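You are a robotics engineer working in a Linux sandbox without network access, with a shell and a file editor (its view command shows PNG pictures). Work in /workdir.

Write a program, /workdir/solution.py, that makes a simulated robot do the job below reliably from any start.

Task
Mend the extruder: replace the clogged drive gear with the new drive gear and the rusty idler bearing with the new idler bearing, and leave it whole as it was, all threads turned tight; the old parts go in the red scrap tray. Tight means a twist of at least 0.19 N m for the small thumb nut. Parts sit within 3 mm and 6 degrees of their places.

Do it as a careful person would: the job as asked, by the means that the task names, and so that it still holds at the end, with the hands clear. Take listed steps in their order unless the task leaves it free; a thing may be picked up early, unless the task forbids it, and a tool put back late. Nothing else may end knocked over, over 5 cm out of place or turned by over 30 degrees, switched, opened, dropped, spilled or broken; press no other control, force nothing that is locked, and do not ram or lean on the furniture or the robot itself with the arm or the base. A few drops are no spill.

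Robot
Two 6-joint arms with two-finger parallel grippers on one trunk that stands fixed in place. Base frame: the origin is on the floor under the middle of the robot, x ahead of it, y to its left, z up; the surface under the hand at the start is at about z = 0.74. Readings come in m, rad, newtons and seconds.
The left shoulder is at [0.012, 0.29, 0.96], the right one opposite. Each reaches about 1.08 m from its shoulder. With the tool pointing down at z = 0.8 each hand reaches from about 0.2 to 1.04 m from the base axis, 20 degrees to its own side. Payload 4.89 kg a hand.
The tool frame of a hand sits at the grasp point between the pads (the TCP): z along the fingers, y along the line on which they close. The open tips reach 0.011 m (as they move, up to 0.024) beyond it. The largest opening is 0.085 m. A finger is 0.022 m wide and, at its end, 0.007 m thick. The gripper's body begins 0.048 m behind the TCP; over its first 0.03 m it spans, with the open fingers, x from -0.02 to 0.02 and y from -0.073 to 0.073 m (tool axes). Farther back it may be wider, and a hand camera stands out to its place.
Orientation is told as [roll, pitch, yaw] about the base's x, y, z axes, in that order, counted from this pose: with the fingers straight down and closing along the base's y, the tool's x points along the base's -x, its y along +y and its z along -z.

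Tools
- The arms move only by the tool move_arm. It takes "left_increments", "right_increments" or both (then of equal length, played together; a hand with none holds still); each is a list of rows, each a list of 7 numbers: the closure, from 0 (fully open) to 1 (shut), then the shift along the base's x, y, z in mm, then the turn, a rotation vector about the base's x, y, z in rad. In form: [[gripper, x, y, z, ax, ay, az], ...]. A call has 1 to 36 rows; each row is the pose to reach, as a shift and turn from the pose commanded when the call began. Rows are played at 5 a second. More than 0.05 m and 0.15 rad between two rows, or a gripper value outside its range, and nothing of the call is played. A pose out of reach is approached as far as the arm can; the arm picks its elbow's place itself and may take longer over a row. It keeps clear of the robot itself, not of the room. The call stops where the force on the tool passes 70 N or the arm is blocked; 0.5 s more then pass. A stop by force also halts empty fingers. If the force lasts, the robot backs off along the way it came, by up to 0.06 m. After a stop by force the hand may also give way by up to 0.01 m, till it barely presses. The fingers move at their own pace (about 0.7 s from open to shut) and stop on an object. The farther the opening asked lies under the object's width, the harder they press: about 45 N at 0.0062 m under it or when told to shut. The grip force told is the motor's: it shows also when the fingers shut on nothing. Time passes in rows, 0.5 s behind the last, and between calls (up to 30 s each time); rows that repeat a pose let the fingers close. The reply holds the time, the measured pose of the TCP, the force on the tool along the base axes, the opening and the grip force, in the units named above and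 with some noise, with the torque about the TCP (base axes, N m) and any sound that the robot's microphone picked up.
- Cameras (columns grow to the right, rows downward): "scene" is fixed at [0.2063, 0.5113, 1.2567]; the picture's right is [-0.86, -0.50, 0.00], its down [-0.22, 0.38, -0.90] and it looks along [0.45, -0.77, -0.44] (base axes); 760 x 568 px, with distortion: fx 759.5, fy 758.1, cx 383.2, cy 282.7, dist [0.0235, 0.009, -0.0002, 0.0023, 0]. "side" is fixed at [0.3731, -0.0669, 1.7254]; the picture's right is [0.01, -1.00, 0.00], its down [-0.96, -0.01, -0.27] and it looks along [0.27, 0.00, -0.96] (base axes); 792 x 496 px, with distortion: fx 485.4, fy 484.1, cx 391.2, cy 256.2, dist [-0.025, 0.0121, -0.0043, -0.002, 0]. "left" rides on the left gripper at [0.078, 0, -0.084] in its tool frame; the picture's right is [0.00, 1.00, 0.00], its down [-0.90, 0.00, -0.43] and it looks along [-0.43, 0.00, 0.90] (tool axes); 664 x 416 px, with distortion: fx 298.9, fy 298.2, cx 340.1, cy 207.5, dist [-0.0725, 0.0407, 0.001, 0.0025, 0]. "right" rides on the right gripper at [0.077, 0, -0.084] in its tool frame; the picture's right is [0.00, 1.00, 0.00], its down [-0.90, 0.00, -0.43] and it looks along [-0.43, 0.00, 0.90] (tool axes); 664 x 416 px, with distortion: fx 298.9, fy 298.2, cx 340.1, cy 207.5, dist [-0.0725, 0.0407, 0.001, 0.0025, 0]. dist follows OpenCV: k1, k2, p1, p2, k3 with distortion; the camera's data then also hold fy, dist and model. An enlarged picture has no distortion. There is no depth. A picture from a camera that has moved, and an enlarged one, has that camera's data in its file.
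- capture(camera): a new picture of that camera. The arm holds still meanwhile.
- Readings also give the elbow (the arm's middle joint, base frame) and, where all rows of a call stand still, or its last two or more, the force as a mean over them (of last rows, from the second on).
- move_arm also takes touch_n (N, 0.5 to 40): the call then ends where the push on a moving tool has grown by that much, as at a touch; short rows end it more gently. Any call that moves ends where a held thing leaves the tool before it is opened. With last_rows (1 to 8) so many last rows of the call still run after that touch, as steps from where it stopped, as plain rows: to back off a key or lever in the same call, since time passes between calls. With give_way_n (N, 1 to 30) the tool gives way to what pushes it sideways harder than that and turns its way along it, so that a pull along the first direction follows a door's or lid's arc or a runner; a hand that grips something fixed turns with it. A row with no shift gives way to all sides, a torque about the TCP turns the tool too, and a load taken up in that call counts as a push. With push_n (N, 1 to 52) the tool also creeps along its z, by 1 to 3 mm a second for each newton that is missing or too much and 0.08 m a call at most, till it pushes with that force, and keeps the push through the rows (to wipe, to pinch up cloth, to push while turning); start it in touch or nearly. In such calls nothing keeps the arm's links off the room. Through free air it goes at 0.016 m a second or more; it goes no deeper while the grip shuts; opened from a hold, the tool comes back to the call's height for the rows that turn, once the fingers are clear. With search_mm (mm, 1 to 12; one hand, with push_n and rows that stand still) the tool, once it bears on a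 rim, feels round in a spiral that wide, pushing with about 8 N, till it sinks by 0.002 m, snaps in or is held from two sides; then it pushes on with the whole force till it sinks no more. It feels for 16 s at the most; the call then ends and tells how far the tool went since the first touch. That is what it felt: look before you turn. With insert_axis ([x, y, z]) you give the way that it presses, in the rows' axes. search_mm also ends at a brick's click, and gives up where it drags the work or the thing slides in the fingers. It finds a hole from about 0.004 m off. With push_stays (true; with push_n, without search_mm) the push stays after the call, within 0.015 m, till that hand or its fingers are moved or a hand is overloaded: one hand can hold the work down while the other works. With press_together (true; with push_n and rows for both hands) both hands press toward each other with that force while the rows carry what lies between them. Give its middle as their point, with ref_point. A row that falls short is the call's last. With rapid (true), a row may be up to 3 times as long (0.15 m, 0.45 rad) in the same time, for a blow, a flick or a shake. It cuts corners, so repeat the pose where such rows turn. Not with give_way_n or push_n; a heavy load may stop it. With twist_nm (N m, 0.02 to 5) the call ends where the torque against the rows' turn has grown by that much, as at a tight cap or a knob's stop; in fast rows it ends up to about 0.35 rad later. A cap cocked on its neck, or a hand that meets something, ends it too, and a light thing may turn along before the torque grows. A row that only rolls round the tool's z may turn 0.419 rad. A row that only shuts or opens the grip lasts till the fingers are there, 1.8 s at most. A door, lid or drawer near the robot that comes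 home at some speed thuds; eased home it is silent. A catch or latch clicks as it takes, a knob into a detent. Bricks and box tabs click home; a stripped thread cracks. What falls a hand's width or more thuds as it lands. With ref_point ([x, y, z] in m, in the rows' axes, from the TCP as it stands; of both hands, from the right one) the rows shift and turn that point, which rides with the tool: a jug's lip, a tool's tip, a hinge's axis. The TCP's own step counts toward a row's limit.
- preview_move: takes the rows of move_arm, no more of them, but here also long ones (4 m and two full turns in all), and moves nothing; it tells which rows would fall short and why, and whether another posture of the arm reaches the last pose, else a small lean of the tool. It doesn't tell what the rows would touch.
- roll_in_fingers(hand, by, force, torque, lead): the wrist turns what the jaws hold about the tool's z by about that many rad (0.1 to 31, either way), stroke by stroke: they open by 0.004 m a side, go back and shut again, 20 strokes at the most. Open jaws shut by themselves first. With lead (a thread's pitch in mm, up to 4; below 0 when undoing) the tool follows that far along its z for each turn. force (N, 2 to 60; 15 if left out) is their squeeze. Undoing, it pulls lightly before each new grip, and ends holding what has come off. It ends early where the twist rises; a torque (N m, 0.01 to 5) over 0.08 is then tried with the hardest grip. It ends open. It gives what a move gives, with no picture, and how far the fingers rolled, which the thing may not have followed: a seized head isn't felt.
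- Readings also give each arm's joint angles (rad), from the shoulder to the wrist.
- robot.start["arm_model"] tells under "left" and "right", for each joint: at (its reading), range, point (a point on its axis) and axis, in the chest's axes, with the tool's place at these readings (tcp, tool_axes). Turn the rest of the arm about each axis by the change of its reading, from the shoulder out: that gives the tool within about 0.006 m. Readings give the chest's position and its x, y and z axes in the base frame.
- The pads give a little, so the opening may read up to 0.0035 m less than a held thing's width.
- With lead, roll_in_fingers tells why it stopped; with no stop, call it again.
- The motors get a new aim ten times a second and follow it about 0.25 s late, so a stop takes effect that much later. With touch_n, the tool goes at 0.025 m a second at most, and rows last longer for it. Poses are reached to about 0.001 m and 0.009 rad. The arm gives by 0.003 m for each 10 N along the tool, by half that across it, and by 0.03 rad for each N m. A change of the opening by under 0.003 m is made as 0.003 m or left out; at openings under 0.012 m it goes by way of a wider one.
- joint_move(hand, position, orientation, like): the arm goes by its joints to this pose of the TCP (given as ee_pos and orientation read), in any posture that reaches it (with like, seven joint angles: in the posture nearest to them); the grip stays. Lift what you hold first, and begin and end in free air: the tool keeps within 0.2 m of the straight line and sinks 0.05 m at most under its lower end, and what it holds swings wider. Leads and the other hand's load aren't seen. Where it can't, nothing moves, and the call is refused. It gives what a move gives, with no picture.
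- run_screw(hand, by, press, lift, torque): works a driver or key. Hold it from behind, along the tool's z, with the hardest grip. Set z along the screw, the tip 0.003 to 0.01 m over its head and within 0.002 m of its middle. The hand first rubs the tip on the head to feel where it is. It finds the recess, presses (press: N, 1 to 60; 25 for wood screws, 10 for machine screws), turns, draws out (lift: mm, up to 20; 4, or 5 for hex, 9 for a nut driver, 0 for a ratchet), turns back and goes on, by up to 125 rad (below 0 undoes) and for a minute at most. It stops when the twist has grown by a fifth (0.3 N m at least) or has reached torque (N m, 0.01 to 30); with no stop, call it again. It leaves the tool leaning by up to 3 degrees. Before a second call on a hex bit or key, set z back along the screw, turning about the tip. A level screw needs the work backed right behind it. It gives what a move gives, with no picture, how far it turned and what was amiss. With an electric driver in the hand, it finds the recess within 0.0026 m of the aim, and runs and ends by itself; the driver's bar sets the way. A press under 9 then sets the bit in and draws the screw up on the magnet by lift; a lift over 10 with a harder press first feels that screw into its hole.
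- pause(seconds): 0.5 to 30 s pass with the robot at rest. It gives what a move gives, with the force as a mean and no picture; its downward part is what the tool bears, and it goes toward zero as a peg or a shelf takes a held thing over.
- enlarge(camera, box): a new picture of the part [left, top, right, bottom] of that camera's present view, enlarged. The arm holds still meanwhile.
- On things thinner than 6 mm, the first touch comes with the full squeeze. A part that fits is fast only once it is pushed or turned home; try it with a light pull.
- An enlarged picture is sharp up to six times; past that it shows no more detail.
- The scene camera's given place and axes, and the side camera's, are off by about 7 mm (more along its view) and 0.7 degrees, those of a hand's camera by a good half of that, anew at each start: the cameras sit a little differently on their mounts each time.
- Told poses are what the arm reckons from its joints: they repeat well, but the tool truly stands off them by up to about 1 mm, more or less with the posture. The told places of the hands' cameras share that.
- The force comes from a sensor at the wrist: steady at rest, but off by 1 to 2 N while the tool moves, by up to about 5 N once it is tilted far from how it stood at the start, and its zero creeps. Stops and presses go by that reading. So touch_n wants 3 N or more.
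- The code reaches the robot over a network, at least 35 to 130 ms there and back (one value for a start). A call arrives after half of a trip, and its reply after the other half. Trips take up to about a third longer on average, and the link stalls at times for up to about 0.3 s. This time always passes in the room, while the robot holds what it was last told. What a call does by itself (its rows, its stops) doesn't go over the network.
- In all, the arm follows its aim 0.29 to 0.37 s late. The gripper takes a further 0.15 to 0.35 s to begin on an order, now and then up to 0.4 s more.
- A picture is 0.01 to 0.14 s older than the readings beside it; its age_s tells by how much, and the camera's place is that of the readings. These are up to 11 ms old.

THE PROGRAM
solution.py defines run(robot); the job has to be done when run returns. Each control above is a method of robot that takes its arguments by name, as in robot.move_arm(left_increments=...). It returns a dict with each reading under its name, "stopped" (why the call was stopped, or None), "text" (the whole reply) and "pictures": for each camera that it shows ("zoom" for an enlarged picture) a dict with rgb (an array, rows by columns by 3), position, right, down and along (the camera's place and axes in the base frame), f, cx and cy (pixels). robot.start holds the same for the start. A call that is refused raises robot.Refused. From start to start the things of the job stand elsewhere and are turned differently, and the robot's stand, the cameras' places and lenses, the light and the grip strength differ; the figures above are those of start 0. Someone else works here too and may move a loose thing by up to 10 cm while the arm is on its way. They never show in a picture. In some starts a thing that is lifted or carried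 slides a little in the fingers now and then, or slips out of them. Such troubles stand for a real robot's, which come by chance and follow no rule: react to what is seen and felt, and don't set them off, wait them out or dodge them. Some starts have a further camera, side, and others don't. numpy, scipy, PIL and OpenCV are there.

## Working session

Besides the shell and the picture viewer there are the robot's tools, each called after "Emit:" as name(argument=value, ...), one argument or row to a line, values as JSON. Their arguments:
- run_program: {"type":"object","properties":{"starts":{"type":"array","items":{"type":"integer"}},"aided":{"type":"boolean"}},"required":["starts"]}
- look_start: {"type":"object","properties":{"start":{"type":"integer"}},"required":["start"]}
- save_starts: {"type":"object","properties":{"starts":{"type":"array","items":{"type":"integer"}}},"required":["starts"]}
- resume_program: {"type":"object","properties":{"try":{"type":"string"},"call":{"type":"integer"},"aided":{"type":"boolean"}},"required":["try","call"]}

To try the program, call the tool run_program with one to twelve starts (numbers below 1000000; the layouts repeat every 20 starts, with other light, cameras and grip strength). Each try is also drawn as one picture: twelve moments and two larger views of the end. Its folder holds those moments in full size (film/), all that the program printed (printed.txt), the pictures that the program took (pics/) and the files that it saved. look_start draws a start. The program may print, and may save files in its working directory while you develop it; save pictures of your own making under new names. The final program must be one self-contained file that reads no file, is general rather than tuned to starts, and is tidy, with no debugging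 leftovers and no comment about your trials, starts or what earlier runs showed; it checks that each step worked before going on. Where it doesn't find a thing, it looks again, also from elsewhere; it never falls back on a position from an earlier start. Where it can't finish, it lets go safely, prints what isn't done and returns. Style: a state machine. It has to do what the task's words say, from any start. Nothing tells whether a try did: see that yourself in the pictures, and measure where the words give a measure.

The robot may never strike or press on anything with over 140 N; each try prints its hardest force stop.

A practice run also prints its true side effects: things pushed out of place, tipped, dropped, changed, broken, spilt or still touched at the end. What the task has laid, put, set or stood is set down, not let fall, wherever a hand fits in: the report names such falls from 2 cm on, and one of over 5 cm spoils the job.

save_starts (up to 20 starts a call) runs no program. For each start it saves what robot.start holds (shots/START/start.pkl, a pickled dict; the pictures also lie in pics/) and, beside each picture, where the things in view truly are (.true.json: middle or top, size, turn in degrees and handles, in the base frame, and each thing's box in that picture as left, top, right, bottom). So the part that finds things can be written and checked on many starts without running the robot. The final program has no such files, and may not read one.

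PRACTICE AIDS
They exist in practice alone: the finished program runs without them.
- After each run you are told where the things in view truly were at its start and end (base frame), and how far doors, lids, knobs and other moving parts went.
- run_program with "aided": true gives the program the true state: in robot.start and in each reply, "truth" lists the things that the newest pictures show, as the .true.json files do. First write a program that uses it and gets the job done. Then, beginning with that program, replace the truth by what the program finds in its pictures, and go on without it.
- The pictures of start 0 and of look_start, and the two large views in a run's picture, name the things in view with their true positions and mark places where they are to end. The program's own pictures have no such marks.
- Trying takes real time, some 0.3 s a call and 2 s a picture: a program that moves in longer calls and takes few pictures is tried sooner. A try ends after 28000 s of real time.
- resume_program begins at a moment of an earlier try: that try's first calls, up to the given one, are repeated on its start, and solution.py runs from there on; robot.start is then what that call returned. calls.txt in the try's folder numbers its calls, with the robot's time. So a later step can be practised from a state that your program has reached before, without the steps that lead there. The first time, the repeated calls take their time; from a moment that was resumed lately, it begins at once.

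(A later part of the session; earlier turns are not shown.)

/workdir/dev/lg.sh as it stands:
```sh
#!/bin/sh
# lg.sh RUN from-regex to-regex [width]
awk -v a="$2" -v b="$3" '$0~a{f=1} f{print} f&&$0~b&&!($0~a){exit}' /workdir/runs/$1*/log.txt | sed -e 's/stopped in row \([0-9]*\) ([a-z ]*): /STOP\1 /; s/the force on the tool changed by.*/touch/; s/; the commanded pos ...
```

Emit:
run_program(
  starts=[200,201,202,203,204,205],
  aided=true,
)

```text
start 200: the program ran to its end; ended at 875 s after 393 calls; force stops 0; side effects: none; picture: runs/024_start200/film.png
truly, at the start (base frame, m): extruder body middle [0.549, -0.067, 0.787], turned -152.0 degrees; new drive gear middle [0.665, -0.197, 0.747], turned -149.0 degrees; new idler bearing middle [0.72, 0.107, 0.749], turned 66.0 degrees; extruder cover middle [0.549, -0.067, 0.807], turned -152.0 degrees; small thumb nut middle [0.582, -0.049, 0.826], turned -152.0 degrees; small thumb nut middle [0.516, -0.084, 0.826], turned -152.0 degrees; clogged drive gear middle [0.559, -0.062, 0.801], turned -152.0 degrees; rusty idler bearing middle [0.539, -0.072, 0.801], turned -152.0 degrees; red scrap tray top [0.69, -0.353, 0.744], turned -73.0 degrees; scrap tray middle [0.69, -0.353, 0.752], turned -73.0 degrees; extruder spares tray middle [0.668, 0.143, 0.744], turned -91.0 degrees
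truly, at the end (base frame, m): extruder body middle [0.546, -0.063, 0.787], turned -155.0 degrees; new drive gear middle [0.556, -0.058, 0.801], turned -122.0 degrees; new idler bearing middle [0.536, -0.067, 0.801], turned 90.0 degrees; extruder cover middle [0.546, -0.063, 0.807], turned -155.0 degrees; small thumb nut middle [0.579, -0.047, 0.826], turned 148.0 degrees; small thumb nut middle [0.512, -0.078, 0.826], turned 58.0 degrees; clogged drive gear middle [0.696, -0.373, 0.751], turned -180.0 degrees; rusty idler bearing middle [0.684, -0.331, 0.749], turned 179.0 degrees; red scrap tray top [0.69, -0.353, 0.744], turned -73.0 degrees; scrap tray middle [0.69, -0.353, 0.752], turned -73.0 degrees
real 1128 cpu 25 pics 67

start 201: the program ran to its end; ended at 835 s after 372 calls; force stops 0; side effects: none; picture: runs/024_start201/film.png
truly, at the start (base frame, m): extruder body middle [0.543, -0.109, 0.787], turned -40.0 degrees; new drive gear middle [0.597, 0.295, 0.751], turned 151.0 degrees; new idler bearing middle [0.568, 0.046, 0.745], turned -31.0 degrees; extruder cover middle [0.543, -0.109, 0.807], turned -40.0 degrees; small thumb nut middle [0.515, -0.085, 0.826], turned -40.0 degrees; small thumb nut middle [0.572, -0.132, 0.826], turned -40.0 degrees; clogged drive gear middle [0.535, -0.102, 0.801], turned -40.0 degrees; rusty idler bearing middle [0.552, -0.116, 0.801], turned -40.0 degrees; red scrap tray top [0.643, -0.321, 0.744], turned -93.0 degrees; extruder spares tray middle [0.612, 0.215, 0.744], turned -102.0 degrees; scrap tray middle [0.643, -0.321, 0.752], turned -93.0 degrees; leaflet middle [0.837, -0.023, 0.873], turned -93.0 degrees
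truly, at the end (base frame, m): extruder body middle [0.541, -0.112, 0.787], turned -21.0 degrees; new drive gear middle [0.531, -0.108, 0.801], turned 113.0 degrees; new idler bearing middle [0.552, -0.116, 0.801], turned -52.0 degrees; extruder cover middle [0.542, -0.112, 0.807], turned -21.0 degrees; small thumb nut middle [0.507, -0.099, 0.826], turned 170.0 degrees; small thumb nut middle [0.576, -0.125, 0.826], turned -140.0 degrees; clogged drive gear middle [0.642, -0.343, 0.751], turned 0.0 degrees; rusty idler bearing middle [0.644, -0.299, 0.749], turned 0.0 degrees; red scrap tray top [0.643, -0.321, 0.744], turned -93.0 degrees; scrap tray middle [0.643, -0.321, 0.752], turned -93.0 degrees; extruder spares tray middle [0.612, 0.215, 0.744], turned -102.0 degrees
real 1092 cpu 26 pics 67

start 202: the program ran to its end; ended at 855 s after 399 calls; force stops 0; side effects: none; picture: runs/024_start202/film.png
truly, at the start (base frame, m): extruder body middle [0.565, -0.022, 0.787], turned -60.0 degrees; new drive gear middle [0.723, 0.224, 0.751], turned 110.0 degrees; new idler bearing middle [0.659, 0.097, 0.745], turned 140.0 degrees; extruder cover middle [0.565, -0.022, 0.807], turned -60.0 degrees; small thumb nut middle [0.547, 0.01, 0.826], turned -60.0 degrees; small thumb nut middle [0.584, -0.054, 0.826], turned -60.0 degrees; clogged drive gear middle [0.56, -0.012, 0.801], turned -60.0 degrees; rusty idler bearing middle [0.571, -0.031, 0.801], turned -60.0 degrees; red scrap tray top [0.668, -0.257, 0.744], turned -82.0 degrees; extruder spares tray middle [0.677, 0.264, 0.744], turned -90.0 degrees; scrap tray middle [0.668, -0.257, 0.752], turned -82.0 degrees; leaflet middle [0.913, 0.001, 0.873], turned -103.0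 degrees
truly, at the end (base frame, m): extruder body middle [0.564, -0.015, 0.787], turned -66.0 degrees; new drive gear middle [0.559, -0.005, 0.801], turned 57.0 degrees; new idler bearing middle [0.569, -0.026, 0.801], turned 75.0 degrees; extruder cover middle [0.563, -0.015, 0.807], turned -66.0 degrees; small thumb nut middle [0.549, 0.018, 0.826], turned -121.0 degrees; small thumb nut middle [0.579, -0.049, 0.826], turned -162.0 degrees; clogged drive gear middle [0.671, -0.279, 0.751], turned 0.0 degrees; rusty idler bearing middle [0.666, -0.235, 0.749], turned 0.0 degrees; red scrap tray top [0.668, -0.257, 0.744], turned -82.0 degrees; scrap tray middle [0.668, -0.257, 0.752], turned -82.0 degrees; extruder spares tray middle [0.677, 0.264, 0.744], turned -90.0 degrees
real 1158 cpu 25 pics 67

start 203: the program ran to its end; ended at 1058 s after 501 calls; force stops 0; side effects: none; picture: runs/024_start203/film.png
truly, at the start (base frame, m): extruder body middle [0.581, 0.014, 0.787], turned -98.0 degrees; new drive gear middle [0.695, 0.042, 0.747], turned -169.0 degrees; new idler bearing middle [0.622, 0.291, 0.749], turned 53.0 degrees; extruder cover middle [0.581, 0.014, 0.807], turned -98.0 degrees; small thumb nut middle [0.587, 0.051, 0.826], turned -98.0 degrees; small thumb nut middle [0.576, -0.022, 0.826], turned -98.0 degrees; clogged drive gear middle [0.583, 0.025, 0.801], turned -98.0 degrees; rusty idler bearing middle [0.58, 0.003, 0.801], turned -98.0 degrees; red scrap tray top [0.655, -0.28, 0.744], turned -88.0 degrees; scrap tray middle [0.655, -0.28, 0.752], turned -88.0 degrees; extruder spares tray middle [0.644, 0.225, 0.744], turned -96.0 degrees; leaflet middle [0.887, 0.019, 0.873], turned -93.0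 degrees
truly, at the end (base frame, m): extruder body middle [0.579, 0.015, 0.787], turned -99.0 degrees; new drive gear middle [0.581, 0.026, 0.801], turned -60.0 degrees; new idler bearing middle [0.578, 0.004, 0.801], turned 133.0 degrees; extruder cover middle [0.58, 0.015, 0.807], turned -99.0 degrees; small thumb nut middle [0.585, 0.051, 0.826], turned -107.0 degrees; small thumb nut middle [0.574, -0.022, 0.826], turned 116.0 degrees; clogged drive gear middle [0.655, -0.316, 0.751], turned -4.0 degrees; rusty idler bearing middle [0.669, -0.304, 0.755], turned -167.0 degrees; red scrap tray top [0.656, -0.279, 0.744], turned -88.0 degrees; scrap tray middle [0.656, -0.279, 0.752], turned -88.0 degrees; extruder spares tray middle [0.644, 0.225, 0.744], turned -96.0 degrees
[185] 427.2 trouble at 'scrap the rusty bearing': the rusty bearing slipped out of the right hand
[201] 457.8 trouble at 'scrap the rusty bearing': the fingers met something on their way to the rusty bearing
[208] 472.9 trouble at 'scrap the rusty bearing': the rusty bearing is not where it was
[249] 553.0 trouble at 'fit the new bearing': the new bearing is not where it was
[423] 922.6 trouble at 'check that the old parts are in the scrap tray': the clogged gear is not where it was
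[432] 933.0 trouble at 'check that the old parts are in the scrap tray': the rusty bearing is not in the scrap tray
[439] 946.8 trouble at 'check that the old parts are in the scrap tray': the rusty bearing is not where it was
[459] 981.7 trouble at 'check that the old parts are in the scrap tray': the fingers met something on their way to the rusty bearing
[470] 1002.2 trouble at 'check that the old parts are in the scrap tray': the fingers met something on their way to the rusty bearing
[481] 1022.6 trouble at 'check that the old parts are in the scrap tray': the fingers met something on their way to the rusty bearing
[492] 1042.9 trouble at 'check that the old parts are in the scrap tray': the fingers met something on their way to the rusty bearing
[500] 1052.7 trouble at 'check that the old parts are in the scrap tray': the rusty bearing is not where it was
[501] 1057.5 NOT DONE: check that the old parts are in the scrap tray
real 1297 cpu 99 pics 125

start 204: the program ran to its end; ended at 868 s after 383 calls; force stops 0; side effects: none; picture: runs/024_start204/film.png
truly, at the start (base frame, m): extruder body middle [0.484, -0.065, 0.787], turned -100.0 degrees; new drive gear middle [0.641, 0.072, 0.747], turned 13.0 degrees; new idler bearing middle [0.558, 0.049, 0.745], turned 156.0 degrees; extruder cover middle [0.484, -0.065, 0.807], turned -100.0 degrees; small thumb nut middle [0.49, -0.028, 0.826], turned -100.0 degrees; small thumb nut middle [0.477, -0.101, 0.826], turned -100.0 degrees; clogged drive gear middle [0.486, -0.054, 0.801], turned -100.0 degrees; rusty idler bearing middle [0.482, -0.076, 0.801], turned -100.0 degrees; red scrap tray top [0.619, -0.268, 0.744], turned -97.0 degrees; extruder spares tray middle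 [0.65, 0.227, 0.744], turned -77.0 degrees; scrap tray middle [0.619, -0.268, 0.752], turned -97.0 degrees; leaflet middle [0.869, -0.066, 0.873], turned -91.0 degrees
truly, at the end (base frame, m): extruder body middle [0.482, -0.064, 0.787], turned -101.0 degrees; new drive gear middle [0.484, -0.054, 0.801], turned 93.0 degrees; new idler bearing middle [0.48, -0.075, 0.801], turned -125.0 degrees; extruder cover middle [0.482, -0.065, 0.807], turned -101.0 degrees; small thumb nut middle [0.489, -0.028, 0.826], turned -157.0 degrees; small thumb nut middle [0.475, -0.101, 0.826], turned 115.0 degrees; clogged drive gear middle [0.616, -0.289, 0.751], turned -1.0 degrees; rusty idler bearing middle [0.622, -0.246, 0.749], turned 177.0 degrees; red scrap tray top [0.619, -0.268, 0.744], turned -97.0 degrees; scrap tray middle [0.619, -0.268, 0.752], turned -97.0 degrees; extruder spares tray middle [0.65, 0.227, 0.744], turned -77.0 degrees
real 1122 cpu 27 pics 67

start 205: the program ran to its end; ended at 773 s after 369 calls; force stops 0; side effects: none; picture: runs/024_start205/film.png
truly, at the start (base frame, m): extruder body middle [0.565, 0.036, 0.787], turned -107.0 degrees; new drive gear middle [0.672, 0.113, 0.747], turned 179.0 degrees; new idler bearing middle [0.66, 0.199, 0.749], turned 179.0 degrees; extruder cover middle [0.565, 0.036, 0.807], turned -107.0 degrees; small thumb nut middle [0.576, 0.071, 0.826], turned -107.0 degrees; small thumb nut middle [0.554, 0.0, 0.826], turned -107.0 degrees; clogged drive gear middle [0.568, 0.046, 0.801], turned -107.0 degrees; rusty idler bearing middle [0.562, 0.025, 0.801], turned -107.0 degrees; red scrap tray top [0.607, -0.213, 0.744], turned -83.0 degrees; scrap tray middle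 [0.607, -0.213, 0.752], turned -83.0 degrees; extruder spares tray middle [0.641, 0.248, 0.744], turned -91.0 degrees
truly, at the end (base frame, m): extruder body middle [0.564, 0.038, 0.787], turned -111.0 degrees; new drive gear middle [0.568, 0.048, 0.801], turned 172.0 degrees; new idler bearing middle [0.561, 0.027, 0.801], turned -111.0 degrees; extruder cover middle [0.564, 0.038, 0.807], turned -111.0 degrees; small thumb nut middle [0.577, 0.073, 0.826], turned 104.0 degrees; small thumb nut middle [0.551, 0.003, 0.826], turned 106.0 degrees; clogged drive gear middle [0.61, -0.235, 0.751], turned 180.0 degrees; rusty idler bearing middle [0.604, -0.191, 0.749], turned -180.0 degrees; red scrap tray top [0.608, -0.213, 0.744], turned -83.0 degrees; extruder spares tray middle [0.641, 0.248, 0.744], turned -91.0 degrees; scrap tray middle [0.608, -0.213, 0.752], turned -83.0 degrees
real 1020 cpu 25 pics 67
```

```bash
cd /workdir; grep -E "^##|measure_body.*BODY" runs/024_start201/log.txt | cut -c1-150; echo; sh dev/lg.sh 024_start203 "^.183" "^.250" 230
```

```text
## [12] 11.0 done: find everything
## [25] 44.3 done: calibrate the left camera
## [38] 70.4 done: calibrate the right camera
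    fit locate<measure_body<visit BODY q 0.83 [543.67, -108.64, 740.0] rpy [0.0, 0.0, 140.5]
    fit locate<measure_body<visit BODY q 0.82 [543.67, -108.66, 740.0] rpy [0.0, 0.0, 140.5]
## [69] 161.3 done: take the first thumb nut off
    fit locate<measure_body<visit BODY q 0.85 [543.59, -108.75, 740.0] rpy [0.0, 0.0, 140.6]
    fit locate<measure_body<visit BODY q 0.85 [543.58, -108.76, 740.0] rpy [0.0, 0.0, 140.6]
## [100] 254.1 done: take the second thumb nut off
    fit locate<measure_body<visit BODY q 0.81 [543.33, -108.32, 740.0] rpy [0.0, 0.0, 141.2]
    fit locate<measure_body<visit BODY q 0.81 [543.3, -108.3, 740.0] rpy [0.0, 0.0, 141.2]
## [116] 288.2 done: take the cover off
    fit locate<measure_body<visit BODY q 0.8 [543.29, -108.2, 740.0] rpy [0.0, 0.0, 141.2]
    fit locate<measure_body<visit BODY q 0.81 [543.26, -108.19, 740.0] rpy [0.0, 0.0, 141.2]
## [119] 291.3 done: tell the gear's end from the bearing's
    fit locate<measure_body<visit BODY q 0.84 [543.17, -108.36, 740.0] rpy [0.0, 0.0, -38.8]
    fit locate<measure_body<visit BODY q 0.84 [543.15, -108.36, 740.0] rpy [0.0, 0.0, -38.8]
## [137] 322.5 done: scrap the clogged gear
    fit locate<measure_body<visit BODY q 0.87 [543.14, -108.38, 740.0] rpy [0.0, 0.0, -38.8]
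    fit locate<measure_body<visit BODY q 0.87 [543.14, -108.39, 740.0] rpy [0.0, 0.0, -38.8]
## [187] 436.0 done: scrap the rusty bearing
    fit locate<measure_body<visit BODY q 0.13 [540.81, -113.24, 739.7] rpy [0.0, 0.0, -33.3]
    fit locate<measure_body<visit BODY q 0.11 [540.5, -112.88, 739.7] rpy [0.0, 0.0, -34.2]
    fit locate<measure_body<visit BODY q 0.8 [541.58, -111.65, 739.7] rpy [0.0, 0.0, -20.6]
    fit locate<measure_body<visit BODY q 0.27 [541.74, -111.67, 739.7] rpy [0.0, 0.0, -22.3]
    fit locate<measure_body<visit BODY q 0.9 [541.7, -111.59, 739.7] rpy [0.0, 0.0, -20.6]
    fit locate<measure_body<visit BODY q 0.89 [541.69, -111.59, 739.7] rpy [0.0, 0.0, -20.6]
## [208] 481.9 done: fit the new gear
    fit locate<measure_body<visit BODY q 0.86 [541.67, -111.75, 739.7] rpy [0.0, 0.0, -20.6]
    fit locate<measure_body<visit BODY q 0.86 [541.65, -111.74, 739.7] rpy [0.0, 0.0, -20.6]
    fit locate<measure_body<visit BODY q 0.85 [541.65, -111.4, 739.7] rpy [0.0, 0.0, -20.6]
    fit locate<measure_body<visit BODY q 0.85 [541.64, -111.39, 739.7] rpy [0.0, 0.0, -20.6]
## [229] 523.1 done: fit the new bearing
    fit locate<measure_body<visit BODY q 0.86 [541.95, -111.58, 740.0] rpy [0.0, 0.0, -20.5]
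    fit locate<measure_body<visit BODY q 0.86 [541.95, -111.58, 740.0] rpy [0.0, 0.0, -20.5]
    fit locate<measure_body<visit BODY q 0.85 [541.9, -111.46, 740.0] rpy [0.0, 0.0, -20.6]
    fit locate<measure_body<visit BODY q 0.84 [541.9, -111.46, 740.0] rpy [0.0, 0.0, -20.5]
## [248] 567.4 done: fit the cover
    fit locate<measure_body<visit BODY q 0.91 [541.84, -111.57, 740.0] rpy [0.0, 0.0, -20.5]
    fit locate<measure_body<visit BODY q 0.91 [541.84, -111.57, 740.0] rpy [0.0, 0.0, -20.5]
    fit locate<measure_body<visit BODY q 0.92 [541.83, -111.64, 740.0] rpy [0.0, 0.0, -20.6]
    fit locate<measure_body<visit BODY q 0.92 [541.84, -111.65, 740.0] rpy [0.0, 0.0, -20.6]
    fit locate<measure_body<visit BODY q 0.91 [542.06, -111.49, 740.0] rpy [0.0, 0.0, -20.6]
    fit locate<measure_body<visit BODY q 0.91 [542.06, -111.51, 740.0] rpy [0.0, 0.0, -20.5]
## [297] 683.9 done: tighten the first thumb nut
    fit locate<measure_body<visit BODY q 0.9 [541.92, -111.63, 740.0] rpy [0.0, 0.0, -20.6]
    fit locate<measure_body<visit BODY q 0.9 [541.91, -111.64, 740.0] rpy [0.0, 0.0, -20.6]
    fit locate<measure_body<visit BODY q 0.95 [541.76, -111.57, 740.0] rpy [0.0, 0.0, -20.4]
    fit locate<measure_body<visit BODY q 0.94 [541.77, -111.58, 740.0] rpy [0.0, 0.0, -20.4]
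    fit locate<measure_body<visit BODY q 0.94 [541.27, -111.65, 740.0] rpy [0.0, 0.0, -20.8]
    fit locate<measure_body<visit BODY q 0.95 [541.28, -111.66, 740.0] rpy [0.0, 0.0, -20.9]
## [352] 805.8 done: tighten the second thumb nut
    fit locate<measure_body<visit BODY q 0.92 [541.39, -111.57, 740.0] rpy [0.0, 0.0, -20.8]
    fit locate<measure_body<visit BODY q 0.91 [541.4, -111.58, 740.0] rpy [0.0, 0.0, -20.8]
    fit locate<measure_body<visit BODY q 0.92 [541.51, -111.63, 740.0] rpy [0.0, 0.0, -20.8]
    fit locate<measure_body<visit BODY q 0.92 [541.52, -111.64, 740.0] rpy [0.0, 0.0, -20.8]
## [365] 827.4 done: check that the first thumb nut is still tight
## [371] 832.1 done: check that the old parts are in the scrap tray

[183] 422.6 r draw_off<scrap_part 3  p [577.9,-2.7,839.4] e [0.4,-0.0,-0.0] o [0.002,0.0,1.429] F [-0.3,-0.2,-0.6] Tz 0.0 w 22.1 40.1  
[184] 423.5 r feel<draw_off<scrap_part 1 {'touch_n': 6.0} p [578.0,-2.8,841.5] e [0.5,-0.1,0.3] o [0.002,0.0,1.429] F [-0.2,-0.2,-1.0] Tz -0.01 w 22.1 40.3  
[185] 427.2 r move<travel<go 18  p [670.5,-268.3,894.7] e [-3.4,10.8,0.4] o [0.004,0.002,0.058] F [-0.2,0.1,-0.1] Tz 0.01 w 0.0 32.9 STOP16 the held thing left the tool
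## [185] 427.2 trouble at 'scrap the rusty bearing': the rusty bearing slipped out of the right hand
[186] 428.5 r set_fingers<let_go<withdraw 1  p [670.6,-268.6,894.7] e [0.1,-0.3,0.0] o [0.002,0.002,0.058] F [-0.3,0.0,-0.2] Tz 0.0 w 30.0 0.1  
[187] 431.4 r move<travel<go 11  p [569.6,-39.7,1160.4] e [-0.4,0.3,0.4] o [0.002,-0.052,0.0] F [-0.7,-0.2,-0.2] Tz -0.02 w 84.8 0.0  
[188] pic #26 capture None
[189] pic #27 enlarge [122,119,233,188]
    fit make_out<spot<find BEARING q 0.26 [654.39,-320.09,739.54] rpy [0.0,0.0,0.0]
    fit make_out<spot<find BEARING q 0.26 [654.4,-320.07,739.56] rpy [0.0,0.0,0.0]
    fit make_out<spot<find BEARING q 0.42 [654.86,-317.13,744.0] rpy [-133.0,-77.4,-109.4]
    fit make_out<spot<find BEARING q 0.42 [653.55,-314.72,748.14] rpy [-123.3,-74.7,-119.3]
    fit make_out<spot<find BEARING q 0.32 [656.78,-316.94,746.87] rpy [-40.1,-58.9,58.4]
    fit make_out<spot<find BEARING q 0.31 [656.65,-316.75,747.26] rpy [-40.4,-59.2,58.2]
    fit make_out<spot<find BEARING q 0.27 [646.78,-316.19,758.7] rpy [-19.4,-36.8,-66.3]
    fit make_out<spot<find BEARING q 0.27 [647.26,-316.81,757.63] rpy [-18.8,-36.9,-66.1]
    fit make_out<spot<find BEARING q 0.32 [656.28,-323.2,737.23] rpy [-6.1,-23.2,-40.9]
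    fit make_out<spot<find BEARING q 0.31 [656.14,-322.92,737.68] rpy [-6.0,-22.9,-41.2]
[190] pic #28 enlarge [553,224,664,294]
    fit make_out<spot<find BEARING q 0.09 [884.87,595.2,734.8] rpy [0.0,0.0,0.3]
    fit make_out<spot<find BEARING q 0.09 [883.26,592.46,736.93] rpy [0.0,0.0,0.1]
    fit make_out<spot<find BEARING q 0.14 [879.57,595.91,750.9] rpy [-92.9,-71.8,-0.1]
    fit make_out<spot<find BEARING q 0.14 [880.0,596.36,750.5] rpy [-91.8,-72.1,0.3]
    fit make_out<spot<find BEARING q 0.16 [898.05,587.21,752.03] rpy [-35.2,-54.9,-55.3]
    fit make_out<spot<find BEARING q 0.12 [899.9,589.31,751.17] rpy [-36.2,-59.4,-51.5]
    fit make_out<spot<find BEARING q 0.28 [873.34,570.4,759.47] rpy [-13.3,-35.9,-68.1]
    fit make_out<spot<find BEARING q 0.3 [876.43,575.08,755.82] rpy [-13.4,-36.0,-67.9]
    fit make_out<spot<find BEARING q 0.11 [883.31,599.46,742.34] rpy [-9.7,-18.9,-25.7]
    fit make_out<spot<find BEARING q 0.11 [883.62,599.97,741.97] rpy [-9.6,-19.1,-25.5]
[191] pic #29 enlarge [553,237,664,306]
    fit make_out<spot<find BEARING q 0.12 [919.96,586.83,741.53] rpy [0.0,0.0,-0.2]
    fit make_out<spot<find BEARING q 0.11 [919.53,586.13,742.04] rpy [0.0,0.0,-0.1]
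    fit make_out<spot<find BEARING q 0.15 [920.01,600.67,750.8] rpy [-90.3,-73.3,-89.8]
    fit make_out<spot<find BEARING q 0.15 [920.22,601.0,750.54] rpy [-90.9,-72.8,-89.0]
    fit make_out<spot<find BEARING q 0.16 [922.61,589.35,750.54] rpy [-29.3,-53.5,-73.7]
    fit make_out<spot<find BEARING q 0.16 [923.31,590.21,749.97] rpy [-30.1,-54.1,-72.5]
    fit make_out<spot<find BEARING q 0.27 [909.86,578.92,752.87] rpy [-13.4,-35.9,-68.0]
    fit make_out<spot<find BEARING q 0.28 [911.4,581.18,751.11] rpy [-13.7,-35.9,-67.5]
    fit make_out<spot<find BEARING q 0.12 [923.3,596.73,743.53] rpy [-3.5,-20.7,-101.3]
    fit make_out<spot<find BEARING q 0.15 [924.54,598.25,742.22] rpy [-3.2,-21.3,-101.5]
[192] 438.2 r move<travel<go 5  p [600.4,-40.6,1159.9] e [0.4,-0.6,-0.1] o [0.002,0.3,0.0] F [-1.1,-0.0,0.7] Tz 0.03 w 84.8 0.0  
[193] pic #30 capture None
[194] pic #31 enlarge [128,183,238,252]
    fit make_out<spot<find BEARING q 0.25 [655.28,-325.33,729.6] rpy [0.0,0.0,0.1]
    fit make_out<spot<find BEARING q 0.25 [655.25,-325.17,729.91] rpy [0.0,0.0,0.0]
    fit make_out<spot<find BEARING q 0.4 [652.15,-315.3,747.44] rpy [-106.1,-72.3,-120.4]
    fit make_out<spot<find BEARING q 0.38 [652.02,-314.85,748.23] rpy [-106.2,-72.6,-120.4]
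    fit make_out<spot<find BEARING q 0.32 [656.59,-317.33,747.17] rpy [-24.1,-59.8,26.8]
    fit make_out<spot<find BEARING q 0.33 [656.88,-318.34,745.28] rpy [-29.3,-60.0,32.3]
    fit make_out<spot<find BEARING q 0.3 [655.82,-313.83,753.77] rpy [-19.7,-47.0,12.0]
    fit make_out<spot<find BEARING q 0.3 [655.85,-314.04,753.42] rpy [-20.0,-46.7,12.1]
    fit make_out<spot<find BEARING q 0.34 [655.31,-325.11,733.28] rpy [-10.6,-18.6,-38.3]
    fit make_out<spot<find BEARING q 0.32 [655.15,-324.8,733.95] rpy [-10.9,-18.7,-38.8]
[195] pic #32 enlarge [0,107,110,176]
    fit make_out<spot<find BEARING q 0.17 [522.8,-588.08,747.02] rpy [0.0,0.0,0.0]
    fit make_out<spot<find BEARING q 0.17 [522.67,-589.53,745.67] rpy [0.0,0.0,0.0]
    fit make_out<spot<find BEARING q 0.24 [501.6,-607.7,744.93] rpy [-94.8,-71.5,-85.3]
    fit make_out<spot<find BEARING q 0.23 [501.9,-603.28,749.04] rpy [-94.2,-72.0,-86.6]
    fit make_out<spot<find BEARING q 0.27 [521.07,-615.22,743.43] rpy [-44.7,-62.9,60.2]
    fit make_out<spot<find BEARING q 0.31 [521.21,-608.62,748.1] rpy [-46.6,-63.2,61.0]
    fit make_out<spot<find BEARING q 0.48 [522.81,-597.54,743.52] rpy [-23.0,-39.9,145.7]
    fit make_out<spot<find BEARING q 0.41 [523.61,-593.94,746.38] rpy [-21.6,-41.6,145.8]
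    fit make_out<spot<find BEARING q 0.22 [520.21,-594.84,750.06] rpy [-9.3,-21.9,139.4]
    fit make_out<spot<find BEARING q 0.24 [520.16,-597.47,747.65] rpy [-9.6,-21.2,140.0]
[196] pic #33 enlarge [175,148,286,218]
    fit make_out<spot<find BEARING q 0.11 [593.16,-232.21,731.38] rpy [0.0,0.0,-0.5]
    fit make_out<spot<find BEARING q 0.11 [593.0,-231.88,733.22] rpy [0.0,0.0,-0.5]
    fit make_out<spot<find BEARING q 0.59 [588.34,-243.73,747.79] rpy [-77.5,-72.2,-100.2]
    fit make_out<spot<find BEARING q 0.62 [587.95,-241.82,752.41] rpy [-76.2,-71.7,-101.2]
    fit make_out<spot<find BEARING q 0.24 [591.16,-234.11,737.02] rpy [-32.3,-61.9,-141.7]
    fit make_out<spot<find BEARING q 0.25 [590.4,-230.82,745.29] rpy [-36.0,-61.3,-140.1]
    fit make_out<spot<find BEARING q 0.14 [588.5,-229.17,743.99] rpy [-11.4,-43.6,-142.5]
    fit make_out<spot<find BEARING q 0.15 [588.37,-228.34,746.61] rpy [-16.5,-45.1,-140.1]
    fit make_out<spot<find BEARING q 0.13 [588.22,-226.35,749.04] rpy [-11.0,-28.2,-159.1]
    fit make_out<spot<find BEARING q 0.12 [588.38,-227.55,746.68] rpy [-10.2,-28.8,-159.3]
[197] 446.9 r move<travel<go 10  p [583.1,-242.1,894.4] e [0.2,-0.1,0.1] o [-0.002,0.0,0.032] F [0.2,-0.5,-0.7] Tz -0.02 w 42.0 0.2  
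[198] pic #34 enlarge [287,141,398,211]
    fit make_out<measure_part<pick BEARING q 0.11 [599.0,-250.83,738.16] rpy [0.0,0.0,-101.2]
    fit make_out<measure_part<pick BEARING q 0.1 [598.66,-250.53,738.84] rpy [0.0,0.0,-101.2]
    fit make_out<measure_part<pick BEARING q 0.26 [589.23,-227.74,750.8] rpy [-88.8,-71.9,-84.6]
    fit make_out<measure_part<pick BEARING q 0.25 [589.27,-227.85,750.6] rpy [-87.4,-72.0,-85.6]
    fit make_out<measure_part<pick BEARING q 0.64 [596.45,-245.64,742.58] rpy [-41.2,-61.3,-133.1]
    fit make_out<measure_part<pick BEARING q 0.64 [596.14,-245.57,743.43] rpy [-41.0,-61.3,-133.3]
    fit make_out<measure_part<pick BEARING q 0.29 [592.04,-253.22,747.23] rpy [-21.6,-43.8,-164.5]
    fit make_out<measure_part<pick BEARING q 0.28 [592.17,-253.23,746.84] rpy [-21.5,-43.8,-164.4]
    fit make_out<measure_part<pick BEARING q 0.22 [595.58,-254.68,743.71] rpy [-11.4,-25.9,-155.4]
    fit make_out<measure_part<pick BEARING q 0.2 [595.66,-254.63,743.45] rpy [-9.7,-24.4,-155.9]
[199] 454.9 r move<pick<fetch 22 {'touch_n': 6} p [597.4,-245.5,797.8] e [0.3,0.1,-0.9] o [-0.002,0.0,0.032] F [-0.1,-0.0,0.0] Tz 0.0 w 33.6 0.0  
[200] pic #35 enlarge [289,198,400,267]
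    fit make_out<measure_part<pick BEARING q 0.09 [601.8,-244.44,740.21] rpy [0.0,0.0,-132.3]
    fit make_out<measure_part<pick BEARING q 0.08 [601.29,-244.49,741.21] rpy [0.0,0.0,-132.8]
    fit make_out<measure_part<pick BEARING q 0.23 [592.8,-244.81,755.83] rpy [-58.4,-69.0,-117.6]
    fit make_out<measure_part<pick BEARING q 0.19 [594.15,-244.76,754.76] rpy [-67.3,-70.9,-107.9]
    fit make_out<measure_part<pick BEARING q 0.31 [591.66,-246.82,755.01] rpy [-36.0,-62.0,-137.3]
    fit make_out<measure_part<pick BEARING q 0.36 [591.91,-246.67,755.37] rpy [-31.8,-60.1,-140.7]
    fit make_out<measure_part<pick BEARING q 0.57 [589.13,-243.9,759.17] rpy [-23.9,-50.6,-147.8]
    fit make_out<measure_part<pick BEARING q 0.36 [592.65,-243.91,753.96] rpy [-21.3,-47.1,-150.2]
    fit make_out<measure_part<pick BEARING q 0.16 [598.68,-244.87,749.78] rpy [-11.8,-30.4,-157.1]
    fit make_out<measure_part<pick BEARING q 0.17 [600.57,-245.22,746.98] rpy [-9.5,-28.7,-157.6]
[201] 457.8 r feel<close_on<pick 6  p [595.4,-244.2,787.1] e [0.2,-0.6,5.6] o [-0.002,0.0,0.04] F [-0.1,0.4,1.1] Tz 0.02 w 34.0 0.4 STOP6 touch
## [201] 457.8 trouble at 'scrap the rusty bearing': the fingers met something on their way to the rusty bearing
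[202] 459.1 r set_fingers<withdraw<free_hands 1  p [595.3,-244.2,787.1] e [-0.1,0.0,0.0] o [-0.002,0.0,0.04] F [-0.2,-0.2,0.2] Tz 0.01 w 42.0 0.0  
[203] 462.2 r feel<withdraw<free_hands 12 {'touch_n': 7.0} p [595.7,-244.1,831.8] e [0.3,0.0,-0.3] o [-0.002,0.0,0.04] F [-0.4,-0.4,-0.8] Tz 0.0 w 42.0 0.0  
[204] 463.1 r move<withdraw<free_hands 1  p [595.8,-244.1,831.8] e [0.4,0.0,-0.3] o [-0.002,0.0,0.04] F [-0.4,-0.2,-0.6] Tz 0.0 w 42.0 0.1  
[205] 465.1 r move<travel<go 6  p [583.5,-243.9,894.2] e [0.3,0.2,-0.1] o [-0.002,0.0,0.04] F [-0.4,-0.2,-0.4] Tz 0.02 w 42.0 0.1  
[206] pic #36 enlarge [287,141,398,210]
    fit make_out<measure_part<pick BEARING q 0.12 [594.0,-256.65,740.28] rpy [0.0,0.0,-147.7]
    fit make_out<measure_part<pick BEARING q 0.12 [594.1,-256.75,739.96] rpy [0.0,0.0,-147.8]
    fit make_out<measure_part<pick BEARING q 0.21 [590.2,-253.02,749.97] rpy [-114.0,-70.8,-65.0]
    fit make_out<measure_part<pick BEARING q 0.2 [590.49,-252.96,750.05] rpy [-104.5,-71.6,-75.4]
    fit make_out<measure_part<pick BEARING q 0.55 [597.16,-251.15,741.67] rpy [-39.0,-61.9,-135.7]
    fit make_out<measure_part<pick BEARING q 0.56 [596.75,-251.09,742.72] rpy [-39.2,-62.1,-135.5]
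    fit make_out<measure_part<pick BEARING q 0.27 [591.77,-255.87,746.77] rpy [-12.7,-46.4,175.5]
    fit make_out<measure_part<pick BEARING q 0.27 [591.92,-255.93,746.42] rpy [-12.6,-46.1,175.3]
    fit make_out<measure_part<pick BEARING q 0.2 [595.37,-255.47,744.23] rpy [-10.7,-27.3,172.8]
    fit make_out<measure_part<pick BEARING q 0.19 [595.45,-255.68,744.01] rpy [-8.9,-26.2,172.3]
[207] 472.9 r move<pick<fetch 22 {'touch_n': 6} p [597.9,-251.1,798.5] e [0.5,-0.0,-0.2] o [-0.002,0.0,0.04] F [-0.1,-0.2,0.3] Tz -0.01 w 34.0 0.1  
[208] pic #37 enlarge [289,197,400,266]
    fit make_out<measure_part<pick BEARING q 0.12 [602.3,-252.9,741.01] rpy [0.0,0.0,-134.8]
    fit make_out<measure_part<pick BEARING q 0.12 [601.97,-252.76,741.65] rpy [0.0,0.0,-134.8]
    fit make_out<measure_part<pick BEARING q 0.23 [595.24,-252.89,753.91] rpy [-68.7,-70.8,-106.5]
    fit make_out<measure_part<pick BEARING q 0.19 [595.83,-252.76,754.14] rpy [-79.2,-71.7,-99.8]
    fit make_out<measure_part<pick BEARING q 0.35 [592.34,-250.54,754.71] rpy [-32.2,-62.3,-138.6]
    fit make_out<measure_part<pick BEARING q 0.28 [592.17,-250.6,754.94] rpy [-35.6,-62.1,-139.2]
    fit make_out<measure_part<pick BEARING q 0.3 [596.2,-252.49,752.39] rpy [-14.9,-42.4,-156.2]
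    fit make_out<measure_part<pick BEARING q 0.27 [596.4,-252.52,752.05] rpy [-16.0,-42.1,-155.8]
    fit make_out<measure_part<pick BEARING q 0.19 [595.93,-251.61,748.26] rpy [-8.1,-30.5,154.5]
    fit make_out<measure_part<pick BEARING q 0.18 [595.68,-252.03,748.75] rpy [-4.5,-27.6,153.6]
## [208] 472.9 trouble at 'scrap the rusty bearing': the rusty bearing is not where it was
[209] 475.0 r set_fingers<withdraw<free_hands 1  p [597.9,-251.0,798.6] e [0.0,0.1,0.1] o [-0.001,0.0,0.031] F [-0.3,-0.2,0.3] Tz 0.0 w 42.0 0.1  
[210] 478.1 r feel<withdraw<free_hands 12 {'touch_n': 7.0} p [597.5,-251.0,843.2] e [-0.4,0.0,-0.3] o [-0.001,0.0,0.031] F [-0.2,-0.6,-0.8] Tz 0.0 w 42.0 0.1  
[211] 479.0 r move<withdraw<free_hands 1  p [597.6,-251.0,843.1] e [-0.3,0.0,-0.4] o [-0.001,0.0,0.031] F [-0.3,-0.5,-0.5] Tz 0.0 w 42.0 0.2  
[212] 482.3 r move<travel<go 13  p [569.7,-40.0,1159.9] e [-0.3,0.0,-0.1] o [0.005,-0.051,-0.007] F [-0.7,-0.1,0.1] Tz -0.01 w 85.2 0.0  
[213] pic #38 capture None
[214] pic #39 enlarge [122,120,233,190]
    fit make_out<spot<find BEARING q 0.25 [653.93,-318.41,741.86] rpy [0.0,0.0,0.0]
    fit make_out<spot<find BEARING q 0.26 [653.95,-318.43,741.83] rpy [0.0,0.0,0.0]
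    fit make_out<spot<find BEARING q 0.45 [655.16,-316.71,744.18] rpy [-139.1,-78.4,-103.8]
    fit make_out<spot<find BEARING q 0.46 [654.04,-314.69,747.64] rpy [-122.6,-75.0,-120.2]
    fit make_out<spot<find BEARING q 0.28 [655.23,-312.4,753.94] rpy [-35.9,-59.4,43.2]
    fit make_out<spot<find BEARING q 0.27 [655.17,-312.03,754.82] rpy [-37.5,-60.8,43.4]
    fit make_out<spot<find BEARING q 0.27 [651.94,-306.26,763.85] rpy [-10.3,-41.4,7.0]
    fit make_out<spot<find BEARING q 0.27 [652.37,-306.7,762.68] rpy [-9.4,-41.5,7.1]
    fit make_out<spot<find BEARING q 0.31 [656.41,-322.44,737.77] rpy [-12.3,-20.2,-24.3]
    fit make_out<spot<find BEARING q 0.3 [656.18,-321.96,738.59] rpy [-12.1,-20.4,-24.2]
[215] pic #40 enlarge [553,235,664,304]
    fit make_out<spot<find BEARING q 0.1 [922.17,591.52,737.95] rpy [0.0,0.0,0.2]
    fit make_out<spot<find BEARING q 0.09 [921.58,589.9,739.12] rpy [0.0,0.0,0.2]
    fit make_out<spot<find BEARING q 0.12 [925.07,594.98,750.79] rpy [-63.7,-69.8,-44.5]
    fit make_out<spot<find BEARING q 0.12 [925.69,595.93,750.27] rpy [-67.7,-70.3,-40.0]
    fit make_out<spot<find BEARING q 0.16 [924.32,593.85,747.64] rpy [-32.6,-54.0,-71.2]
    fit make_out<spot<find BEARING q 0.12 [924.47,592.71,750.53] rpy [-45.2,-61.4,-60.5]
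    fit make_out<spot<find BEARING q 0.23 [906.56,575.47,757.06] rpy [-16.8,-40.9,-66.2]
    fit make_out<spot<find BEARING q 0.23 [909.21,579.34,754.08] rpy [-16.9,-41.1,-65.7]
    fit make_out<spot<find BEARING q 0.18 [921.32,600.2,742.57] rpy [-6.4,-21.1,-115.8]
    fit make_out<spot<find BEARING q 0.17 [922.05,601.18,741.76] rpy [-6.3,-21.0,-115.9]
[216] pic #41 enlarge [553,223,664,292]
    fit make_out<spot<find BEARING q 0.08 [885.06,608.31,738.89] rpy [0.0,0.0,-0.0]
    fit make_out<spot<find BEARING q 0.08 [883.55,606.46,740.33] rpy [0.0,0.0,0.0]
    fit make_out<spot<find BEARING q 0.13 [878.69,595.18,751.7] rpy [-89.3,-72.4,-4.4]
    fit make_out<spot<find BEARING q 0.13 [879.34,596.15,751.14] rpy [-93.4,-72.0,1.1]
    fit make_out<spot<find BEARING q 0.14 [899.09,588.75,751.48] rpy [-33.9,-57.8,-53.5]
    fit make_out<spot<find BEARING q 0.15 [900.22,590.44,750.22] rpy [-34.5,-57.8,-52.9]
    fit make_out<spot<find BEARING q 0.34 [889.98,579.76,752.48] rpy [-13.7,-35.8,-67.6]
    fit make_out<spot<find BEARING q 0.34 [890.91,581.34,751.24] rpy [-13.7,-35.8,-67.6]
    fit make_out<spot<find BEARING q 0.15 [882.24,601.42,741.63] rpy [-8.1,-21.6,-25.4]
    fit make_out<spot<find BEARING q 0.15 [882.7,602.18,741.04] rpy [-8.1,-21.6,-25.4]
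[217] 490.1 r move<travel<go 5  p [599.4,-39.9,1160.0] e [-0.6,0.1,0.0] o [0.002,0.299,-0.005] F [-1.2,0.1,0.8] Tz 0.02 w 85.2 0.0  
[218] pic #42 capture None
[219] pic #43 enlarge [127,186,237,256]
    fit make_out<spot<find BEARING q 0.26 [655.07,-324.6,730.56] rpy [0.0,0.0,-0.2]
    fit make_out<spot<find BEARING q 0.26 [655.03,-324.47,730.8] rpy [0.0,0.0,-0.1]
    fit make_out<spot<find BEARING q 0.42 [651.77,-313.99,749.33] rpy [-104.4,-73.0,-122.6]
    fit make_out<spot<find BEARING q 0.42 [651.96,-314.35,748.66] rpy [-105.1,-73.3,-122.3]
    fit make_out<spot<find BEARING q 0.29 [658.92,-322.6,739.0] rpy [-38.4,-61.0,25.0]
    fit make_out<spot<find BEARING q 0.3 [658.22,-320.52,742.54] rpy [-39.2,-60.9,26.5]
    fit make_out<spot<find BEARING q 0.26 [653.65,-305.34,770.57] rpy [-17.8,-44.0,11.2]
    fit make_out<spot<find BEARING q 0.27 [654.32,-307.45,767.83] rpy [-23.3,-46.1,14.2]
    fit make_out<spot<find BEARING q 0.32 [655.26,-324.45,733.95] rpy [-17.3,-12.1,-9.8]
    fit make_out<spot<find BEARING q 0.31 [654.9,-323.16,736.34] rpy [-17.5,-12.2,-9.3]
[220] pic #44 enlarge [0,108,110,177]
    fit make_out<spot<find BEARING q 0.14 [505.44,-614.6,732.36] rpy [0.0,0.0,0.1]
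    fit make_out<spot<find BEARING q 0.16 [505.45,-612.45,734.57] rpy [0.0,0.0,0.0]
    fit make_out<spot<find BEARING q 0.21 [501.75,-599.13,753.19] rpy [-100.4,-72.6,-78.1]
    fit make_out<spot<find BEARING q 0.27 [501.69,-599.24,752.76] rpy [-95.8,-72.9,-85.1]
    fit make_out<spot<find BEARING q 0.27 [519.68,-614.9,740.77] rpy [-41.2,-63.4,58.0]
    fit make_out<spot<find BEARING q 0.26 [520.11,-608.44,746.5] rpy [-41.7,-63.3,58.7]
    fit make_out<spot<find BEARING q 0.28 [520.4,-596.14,745.86] rpy [-19.5,-42.9,145.3]
    fit make_out<spot<find BEARING q 0.29 [519.84,-602.51,739.87] rpy [-17.7,-41.4,144.5]
    fit make_out<spot<find BEARING q 0.2 [519.07,-598.16,747.23] rpy [-9.3,-23.8,140.0]
    fit make_out<spot<find BEARING q 0.2 [518.55,-603.84,742.48] rpy [-7.1,-22.5,139.4]
[221] pic #45 enlarge [176,149,287,218]
    fit make_out<spot<find BEARING q 0.12 [593.41,-232.27,730.76] rpy [0.0,0.0,-0.6]
    fit make_out<spot<find BEARING q 0.11 [593.2,-231.3,733.22] rpy [0.0,0.0,-0.4]
    fit make_out<spot<find BEARING q 0.34 [587.75,-226.59,760.46] rpy [-84.5,-71.9,-93.8]
    fit make_out<spot<find BEARING q 0.32 [588.06,-227.55,756.12] rpy [-85.3,-72.0,-93.1]
    fit make_out<spot<find BEARING q 0.22 [590.42,-230.52,752.51] rpy [-35.8,-64.2,-137.5]
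    fit make_out<spot<find BEARING q 0.2 [590.6,-231.08,750.02] rpy [-36.5,-63.6,-137.9]
    fit make_out<spot<find BEARING q 0.13 [588.73,-228.81,743.42] rpy [-21.6,-39.8,-124.1]
    fit make_out<spot<find BEARING q 0.14 [588.66,-228.31,745.15] rpy [-24.6,-40.2,-123.2]
    fit make_out<spot<find BEARING q 0.13 [588.65,-226.89,747.77] rpy [-6.1,-27.2,-160.1]
    fit make_out<spot<find BEARING q 0.14 [588.94,-227.77,745.07] rpy [-6.4,-26.2,-160.2]
[222] 498.4 r move<travel<go 7  p [553.6,0.9,950.2] e [-0.1,0.1,0.2] o [0.0,0.0,0.496] F [0.0,0.2,-0.7] Tz 0.0 w 85.2 0.1  
[223] pic #46 capture None
[224] pic #47 enlarge [44,27,155,96]
    fit make_out<spot<find BEARING q 0.13 [591.09,-226.52,743.29] rpy [0.0,0.0,0.9]
    fit make_out<spot<find BEARING q 0.12 [591.73,-227.6,741.55] rpy [0.0,0.0,0.9]
    fit make_out<spot<find BEARING q 0.31 [589.22,-227.45,750.5] rpy [-100.6,-71.8,-77.8]
    fit make_out<spot<find BEARING q 0.3 [589.95,-228.6,748.68] rpy [-99.7,-71.7,-78.2]
    fit make_out<spot<find BEARING q 0.61 [605.94,-253.78,715.07] rpy [-39.9,-64.9,-135.3]
    fit make_out<spot<find BEARING q 0.23 [593.48,-233.0,745.68] rpy [-44.5,-63.6,-133.9]
    fit make_out<spot<find BEARING q 0.2 [588.05,-227.19,752.76] rpy [-15.1,-46.3,-139.9]
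    fit make_out<spot<find BEARING q 0.19 [589.3,-229.3,749.55] rpy [-14.4,-46.4,-140.4]
    fit make_out<spot<find BEARING q 0.14 [590.85,-227.22,751.12] rpy [-14.1,-23.1,-114.1]
    fit make_out<spot<find BEARING q 0.16 [592.07,-229.41,748.11] rpy [-13.2,-24.9,-114.0]
## [224] 498.4 done: scrap the rusty bearing
[225] 503.6 r move<travel<rest 11  p [479.4,-459.9,1070.0] e [-0.6,0.1,0.0] o [0.004,-0.004,0.005] F [0.1,0.1,-0.6] Tz 0.0 w 85.2 0.0  
[226] 507.1 l move<travel<go 14  p [690.2,44.1,893.8] e [-0.3,-0.7,-0.6] o [0.002,0.002,-0.524] F [0.9,-0.6,0.0] Tz -0.01 w 37.9 0.0  
[227] pic #48 enlarge [280,137,391,206]
    fit make_out<measure_part<pick GEAR q 0.98 [695.1,42.11,739.2] rpy [0.0,0.0,1.0]
    fit make_out<measure_part<pick GEAR q 0.98 [695.09,42.12,739.23] rpy [0.0,0.0,1.0]
[228] 512.5 l move<pick<fetch 22 {'touch_n': 6} p [695.0,42.1,799.1] e [-0.1,-0.0,0.4] o [0.002,0.002,-0.524] F [0.4,-0.3,0.2] Tz -0.01 w 30.0 0.0  
[229] pic #49 enlarge [277,192,388,262]
    fit make_out<measure_part<pick GEAR q 0.98 [694.87,41.93,739.46] rpy [0.0,0.0,2.9]
    fit make_out<measure_part<pick GEAR q 0.98 [694.86,41.94,739.47] rpy [0.0,0.0,2.4]
[230] 515.5 l feel<close_on<pick 10  p [695.1,42.1,769.4] e [0.2,0.2,0.4] o [0.002,0.002,-0.524] F [-0.2,-0.1,0.1] Tz 0.0 w 30.0 0.0  
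[231] 517.0 l set_fingers<close_on<pick 1  p [695.0,42.2,769.3] e [0.1,0.3,0.3] o [-0.002,-0.005,-0.524] F [0.1,-0.2,0.0] Tz 0.01 w 18.0 40.6  
[232] 521.5 l move<travel<go 19  p [581.6,26.3,895.0] e [0.0,0.3,0.6] o [0.0,-0.003,1.426] F [0.5,-0.4,-0.5] Tz -0.02 w 18.0 40.5  
[233] pic #50 enlarge [173,68,494,270]
    fit locate<measure_body<visit BODY q 0.83 [580.4,15.1,739.4] rpy [0.0,0.0,-97.5]
    fit locate<measure_body<visit BODY q 0.83 [580.41,15.1,739.4] rpy [0.0,0.0,-97.6]
[234] pic #51 enlarge [276,223,387,292]
    fit measure_grip<put_on<fit_part GEAR q 0.97 [-0.27,0.28,-29.45] rpy [0.3,0.4,33.9]
[235] 523.4 l move<put_on<fit_part 4  p [581.7,26.3,868.2] e [-0.4,0.3,0.3] o [-0.006,-0.009,1.433] F [0.6,-0.5,-0.7] Tz 0.0 w 18.0 40.7  
[236] 525.5 l move<put_on<fit_part 7 {'touch_n': 6} p [581.9,25.8,844.5] e [-0.2,-0.2,-0.4] o [-0.005,-0.009,1.424] F [0.3,-0.3,0.0] Tz 0.0 w 18.0 40.8  
[237] 528.4 l feel<put_on<fit_part 11  p [582.1,25.7,829.3] e [0.0,-0.3,-0.1] o [-0.005,-0.009,1.424] F [0.5,-0.3,-0.3] Tz 0.01 w 18.0 40.7  
[238] 529.7 l set_fingers<let_go<put_on 1  p [582.1,25.7,829.3] e [0.0,-0.3,-0.1] o [0.0,-0.016,1.424] F [0.4,-0.4,-0.2] Tz 0.02 w 23.6 0.1  
[239] 531.6 l move<travel<go 6  p [581.7,25.7,894.7] e [-0.1,-0.3,0.3] o [0.002,0.002,1.44] F [0.3,-0.4,-0.4] Tz -0.02 w 12.7 0.1  
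[240] pic #52 enlarge [173,70,494,271]
    fit locate<measure_body<visit BODY q 0.81 [580.19,14.99,739.4] rpy [0.0,0.0,-97.6]
    fit locate<measure_body<visit BODY q 0.8 [580.19,14.98,739.4] rpy [0.0,0.0,-97.6]
[241] 535.2 l move<press_home<fit_part 13 {'touch_n': 6} p [582.3,28.8,843.1] e [0.3,-0.1,-0.7] o [0.004,0.002,1.44] F [0.1,-0.2,0.2] Tz 0.0 w 12.7 0.1  
[242] 537.7 l feel<press_home<fit_part 9  p [582.3,28.7,832.0] e [0.3,-0.2,4.6] o [0.004,0.002,1.44] F [-0.3,-0.2,0.7] Tz 0.0 w 12.7 0.0 STOP9 touch
[243] 542.0 l push<press_home<fit_part 18 {'push_n': 12,'insert_axis': [0,0,-1]} p [582.5,28.6,831.8] e [0.2,-0.1,-0.2] o [0.002,0.004,1.44] F [-3.0,1.5,11.6] Tz 0.0 w 13.2 1.4  
[244] 543.5 l push<press_home<fit_part 4 {'touch_n': 40} p [582.4,28.6,831.9] e [0.1,-0.1,-3.7] o [0.002,0.002,1.44] F [-1.0,0.1,3.4] Tz 0.01 w 12.7 0.0  
[245] 544.8 l push<press_home<fit_part 3 {'touch_n': 40} p [582.4,28.6,832.0] e [0.1,-0.1,-1.0] o [0.004,0.002,1.44] F [-0.3,-0.2,1.1] Tz 0.0 w 12.7 0.1  
## [245] 544.8 done: fit the new gear
[246] 547.8 l move<travel<go 11  p [616.3,293.7,893.8] e [0.2,0.7,-0.6] o [0.002,-0.006,1.049] F [0.1,0.5,0.0] Tz -0.01 w 41.5 0.0  
[247] pic #53 enlarge [279,136,390,206]
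    fit make_out<measure_part<pick BEARING q 0.94 [621.67,291.74,743.95] rpy [0.0,0.0,0.5]
    fit make_out<measure_part<pick BEARING q 0.94 [621.67,291.75,743.93] rpy [0.0,0.0,0.5]
[248] 553.0 l move<pick<fetch 21 {'touch_n': 6} p [621.2,291.8,799.3] e [-0.5,0.0,-0.5] o [-0.007,-0.002,1.05] F [0.2,-0.2,0.2] Tz 0.0 w 33.6 0.1  
[249] pic #54 enlarge [277,196,388,265]
    fit make_out<measure_part<pick BEARING q 0.0 [621.53,293.72,743.43] rpy [0.0,0.0,0.5]
    fit make_out<measure_part<pick BEARING q 0.0 [621.2,293.21,743.41] rpy [0.0,0.0,0.5]
    fit make_out<measure_part<pick BEARING q 0.01 [615.02,293.03,754.37] rpy [-89.5,-72.0,-133.1]
    fit make_out<measure_part<pick BEARING q 0.01 [615.21,293.31,754.37] rpy [-90.9,-72.0,-132.1]
    fit make_out<measure_part<pick BEARING q 0.01 [617.61,291.36,753.49] rpy [-40.5,-66.5,-178.3]
    fit make_out<measure_part<pick BEARING q 0.01 [617.83,291.57,753.58] rpy [-42.2,-64.1,-179.4]
    fit make_out<measure_part<pick BEARING q 0.0 [624.08,288.57,751.26] rpy [-18.2,-46.4,-93.6]
    fit make_out<measure_part<pick BEARING q 0.0 [624.17,288.59,751.27] rpy [-19.5,-44.8,-93.4]
    fit make_out<measure_part<pick BEARING q 0.0 [617.3,291.44,747.65] rpy [-7.5,-21.8,139.9]
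    fit make_out<measure_part<pick BEARING q 0.0 [617.68,293.2,747.71] rpy [-7.3,-21.6,139.9]
## [249] 553.0 trouble at 'fit the new bearing': the new bearing is not where it was
[250] 555.2 l set_fingers<withdraw<free_hands 1  p [621.2,291.9,799.3] e [0.0,0.1,0.0] o [-0.007,-0.002,1.05] F [0.2,-0.2,0.3] Tz 0.01 w 41.5 0.1  
```

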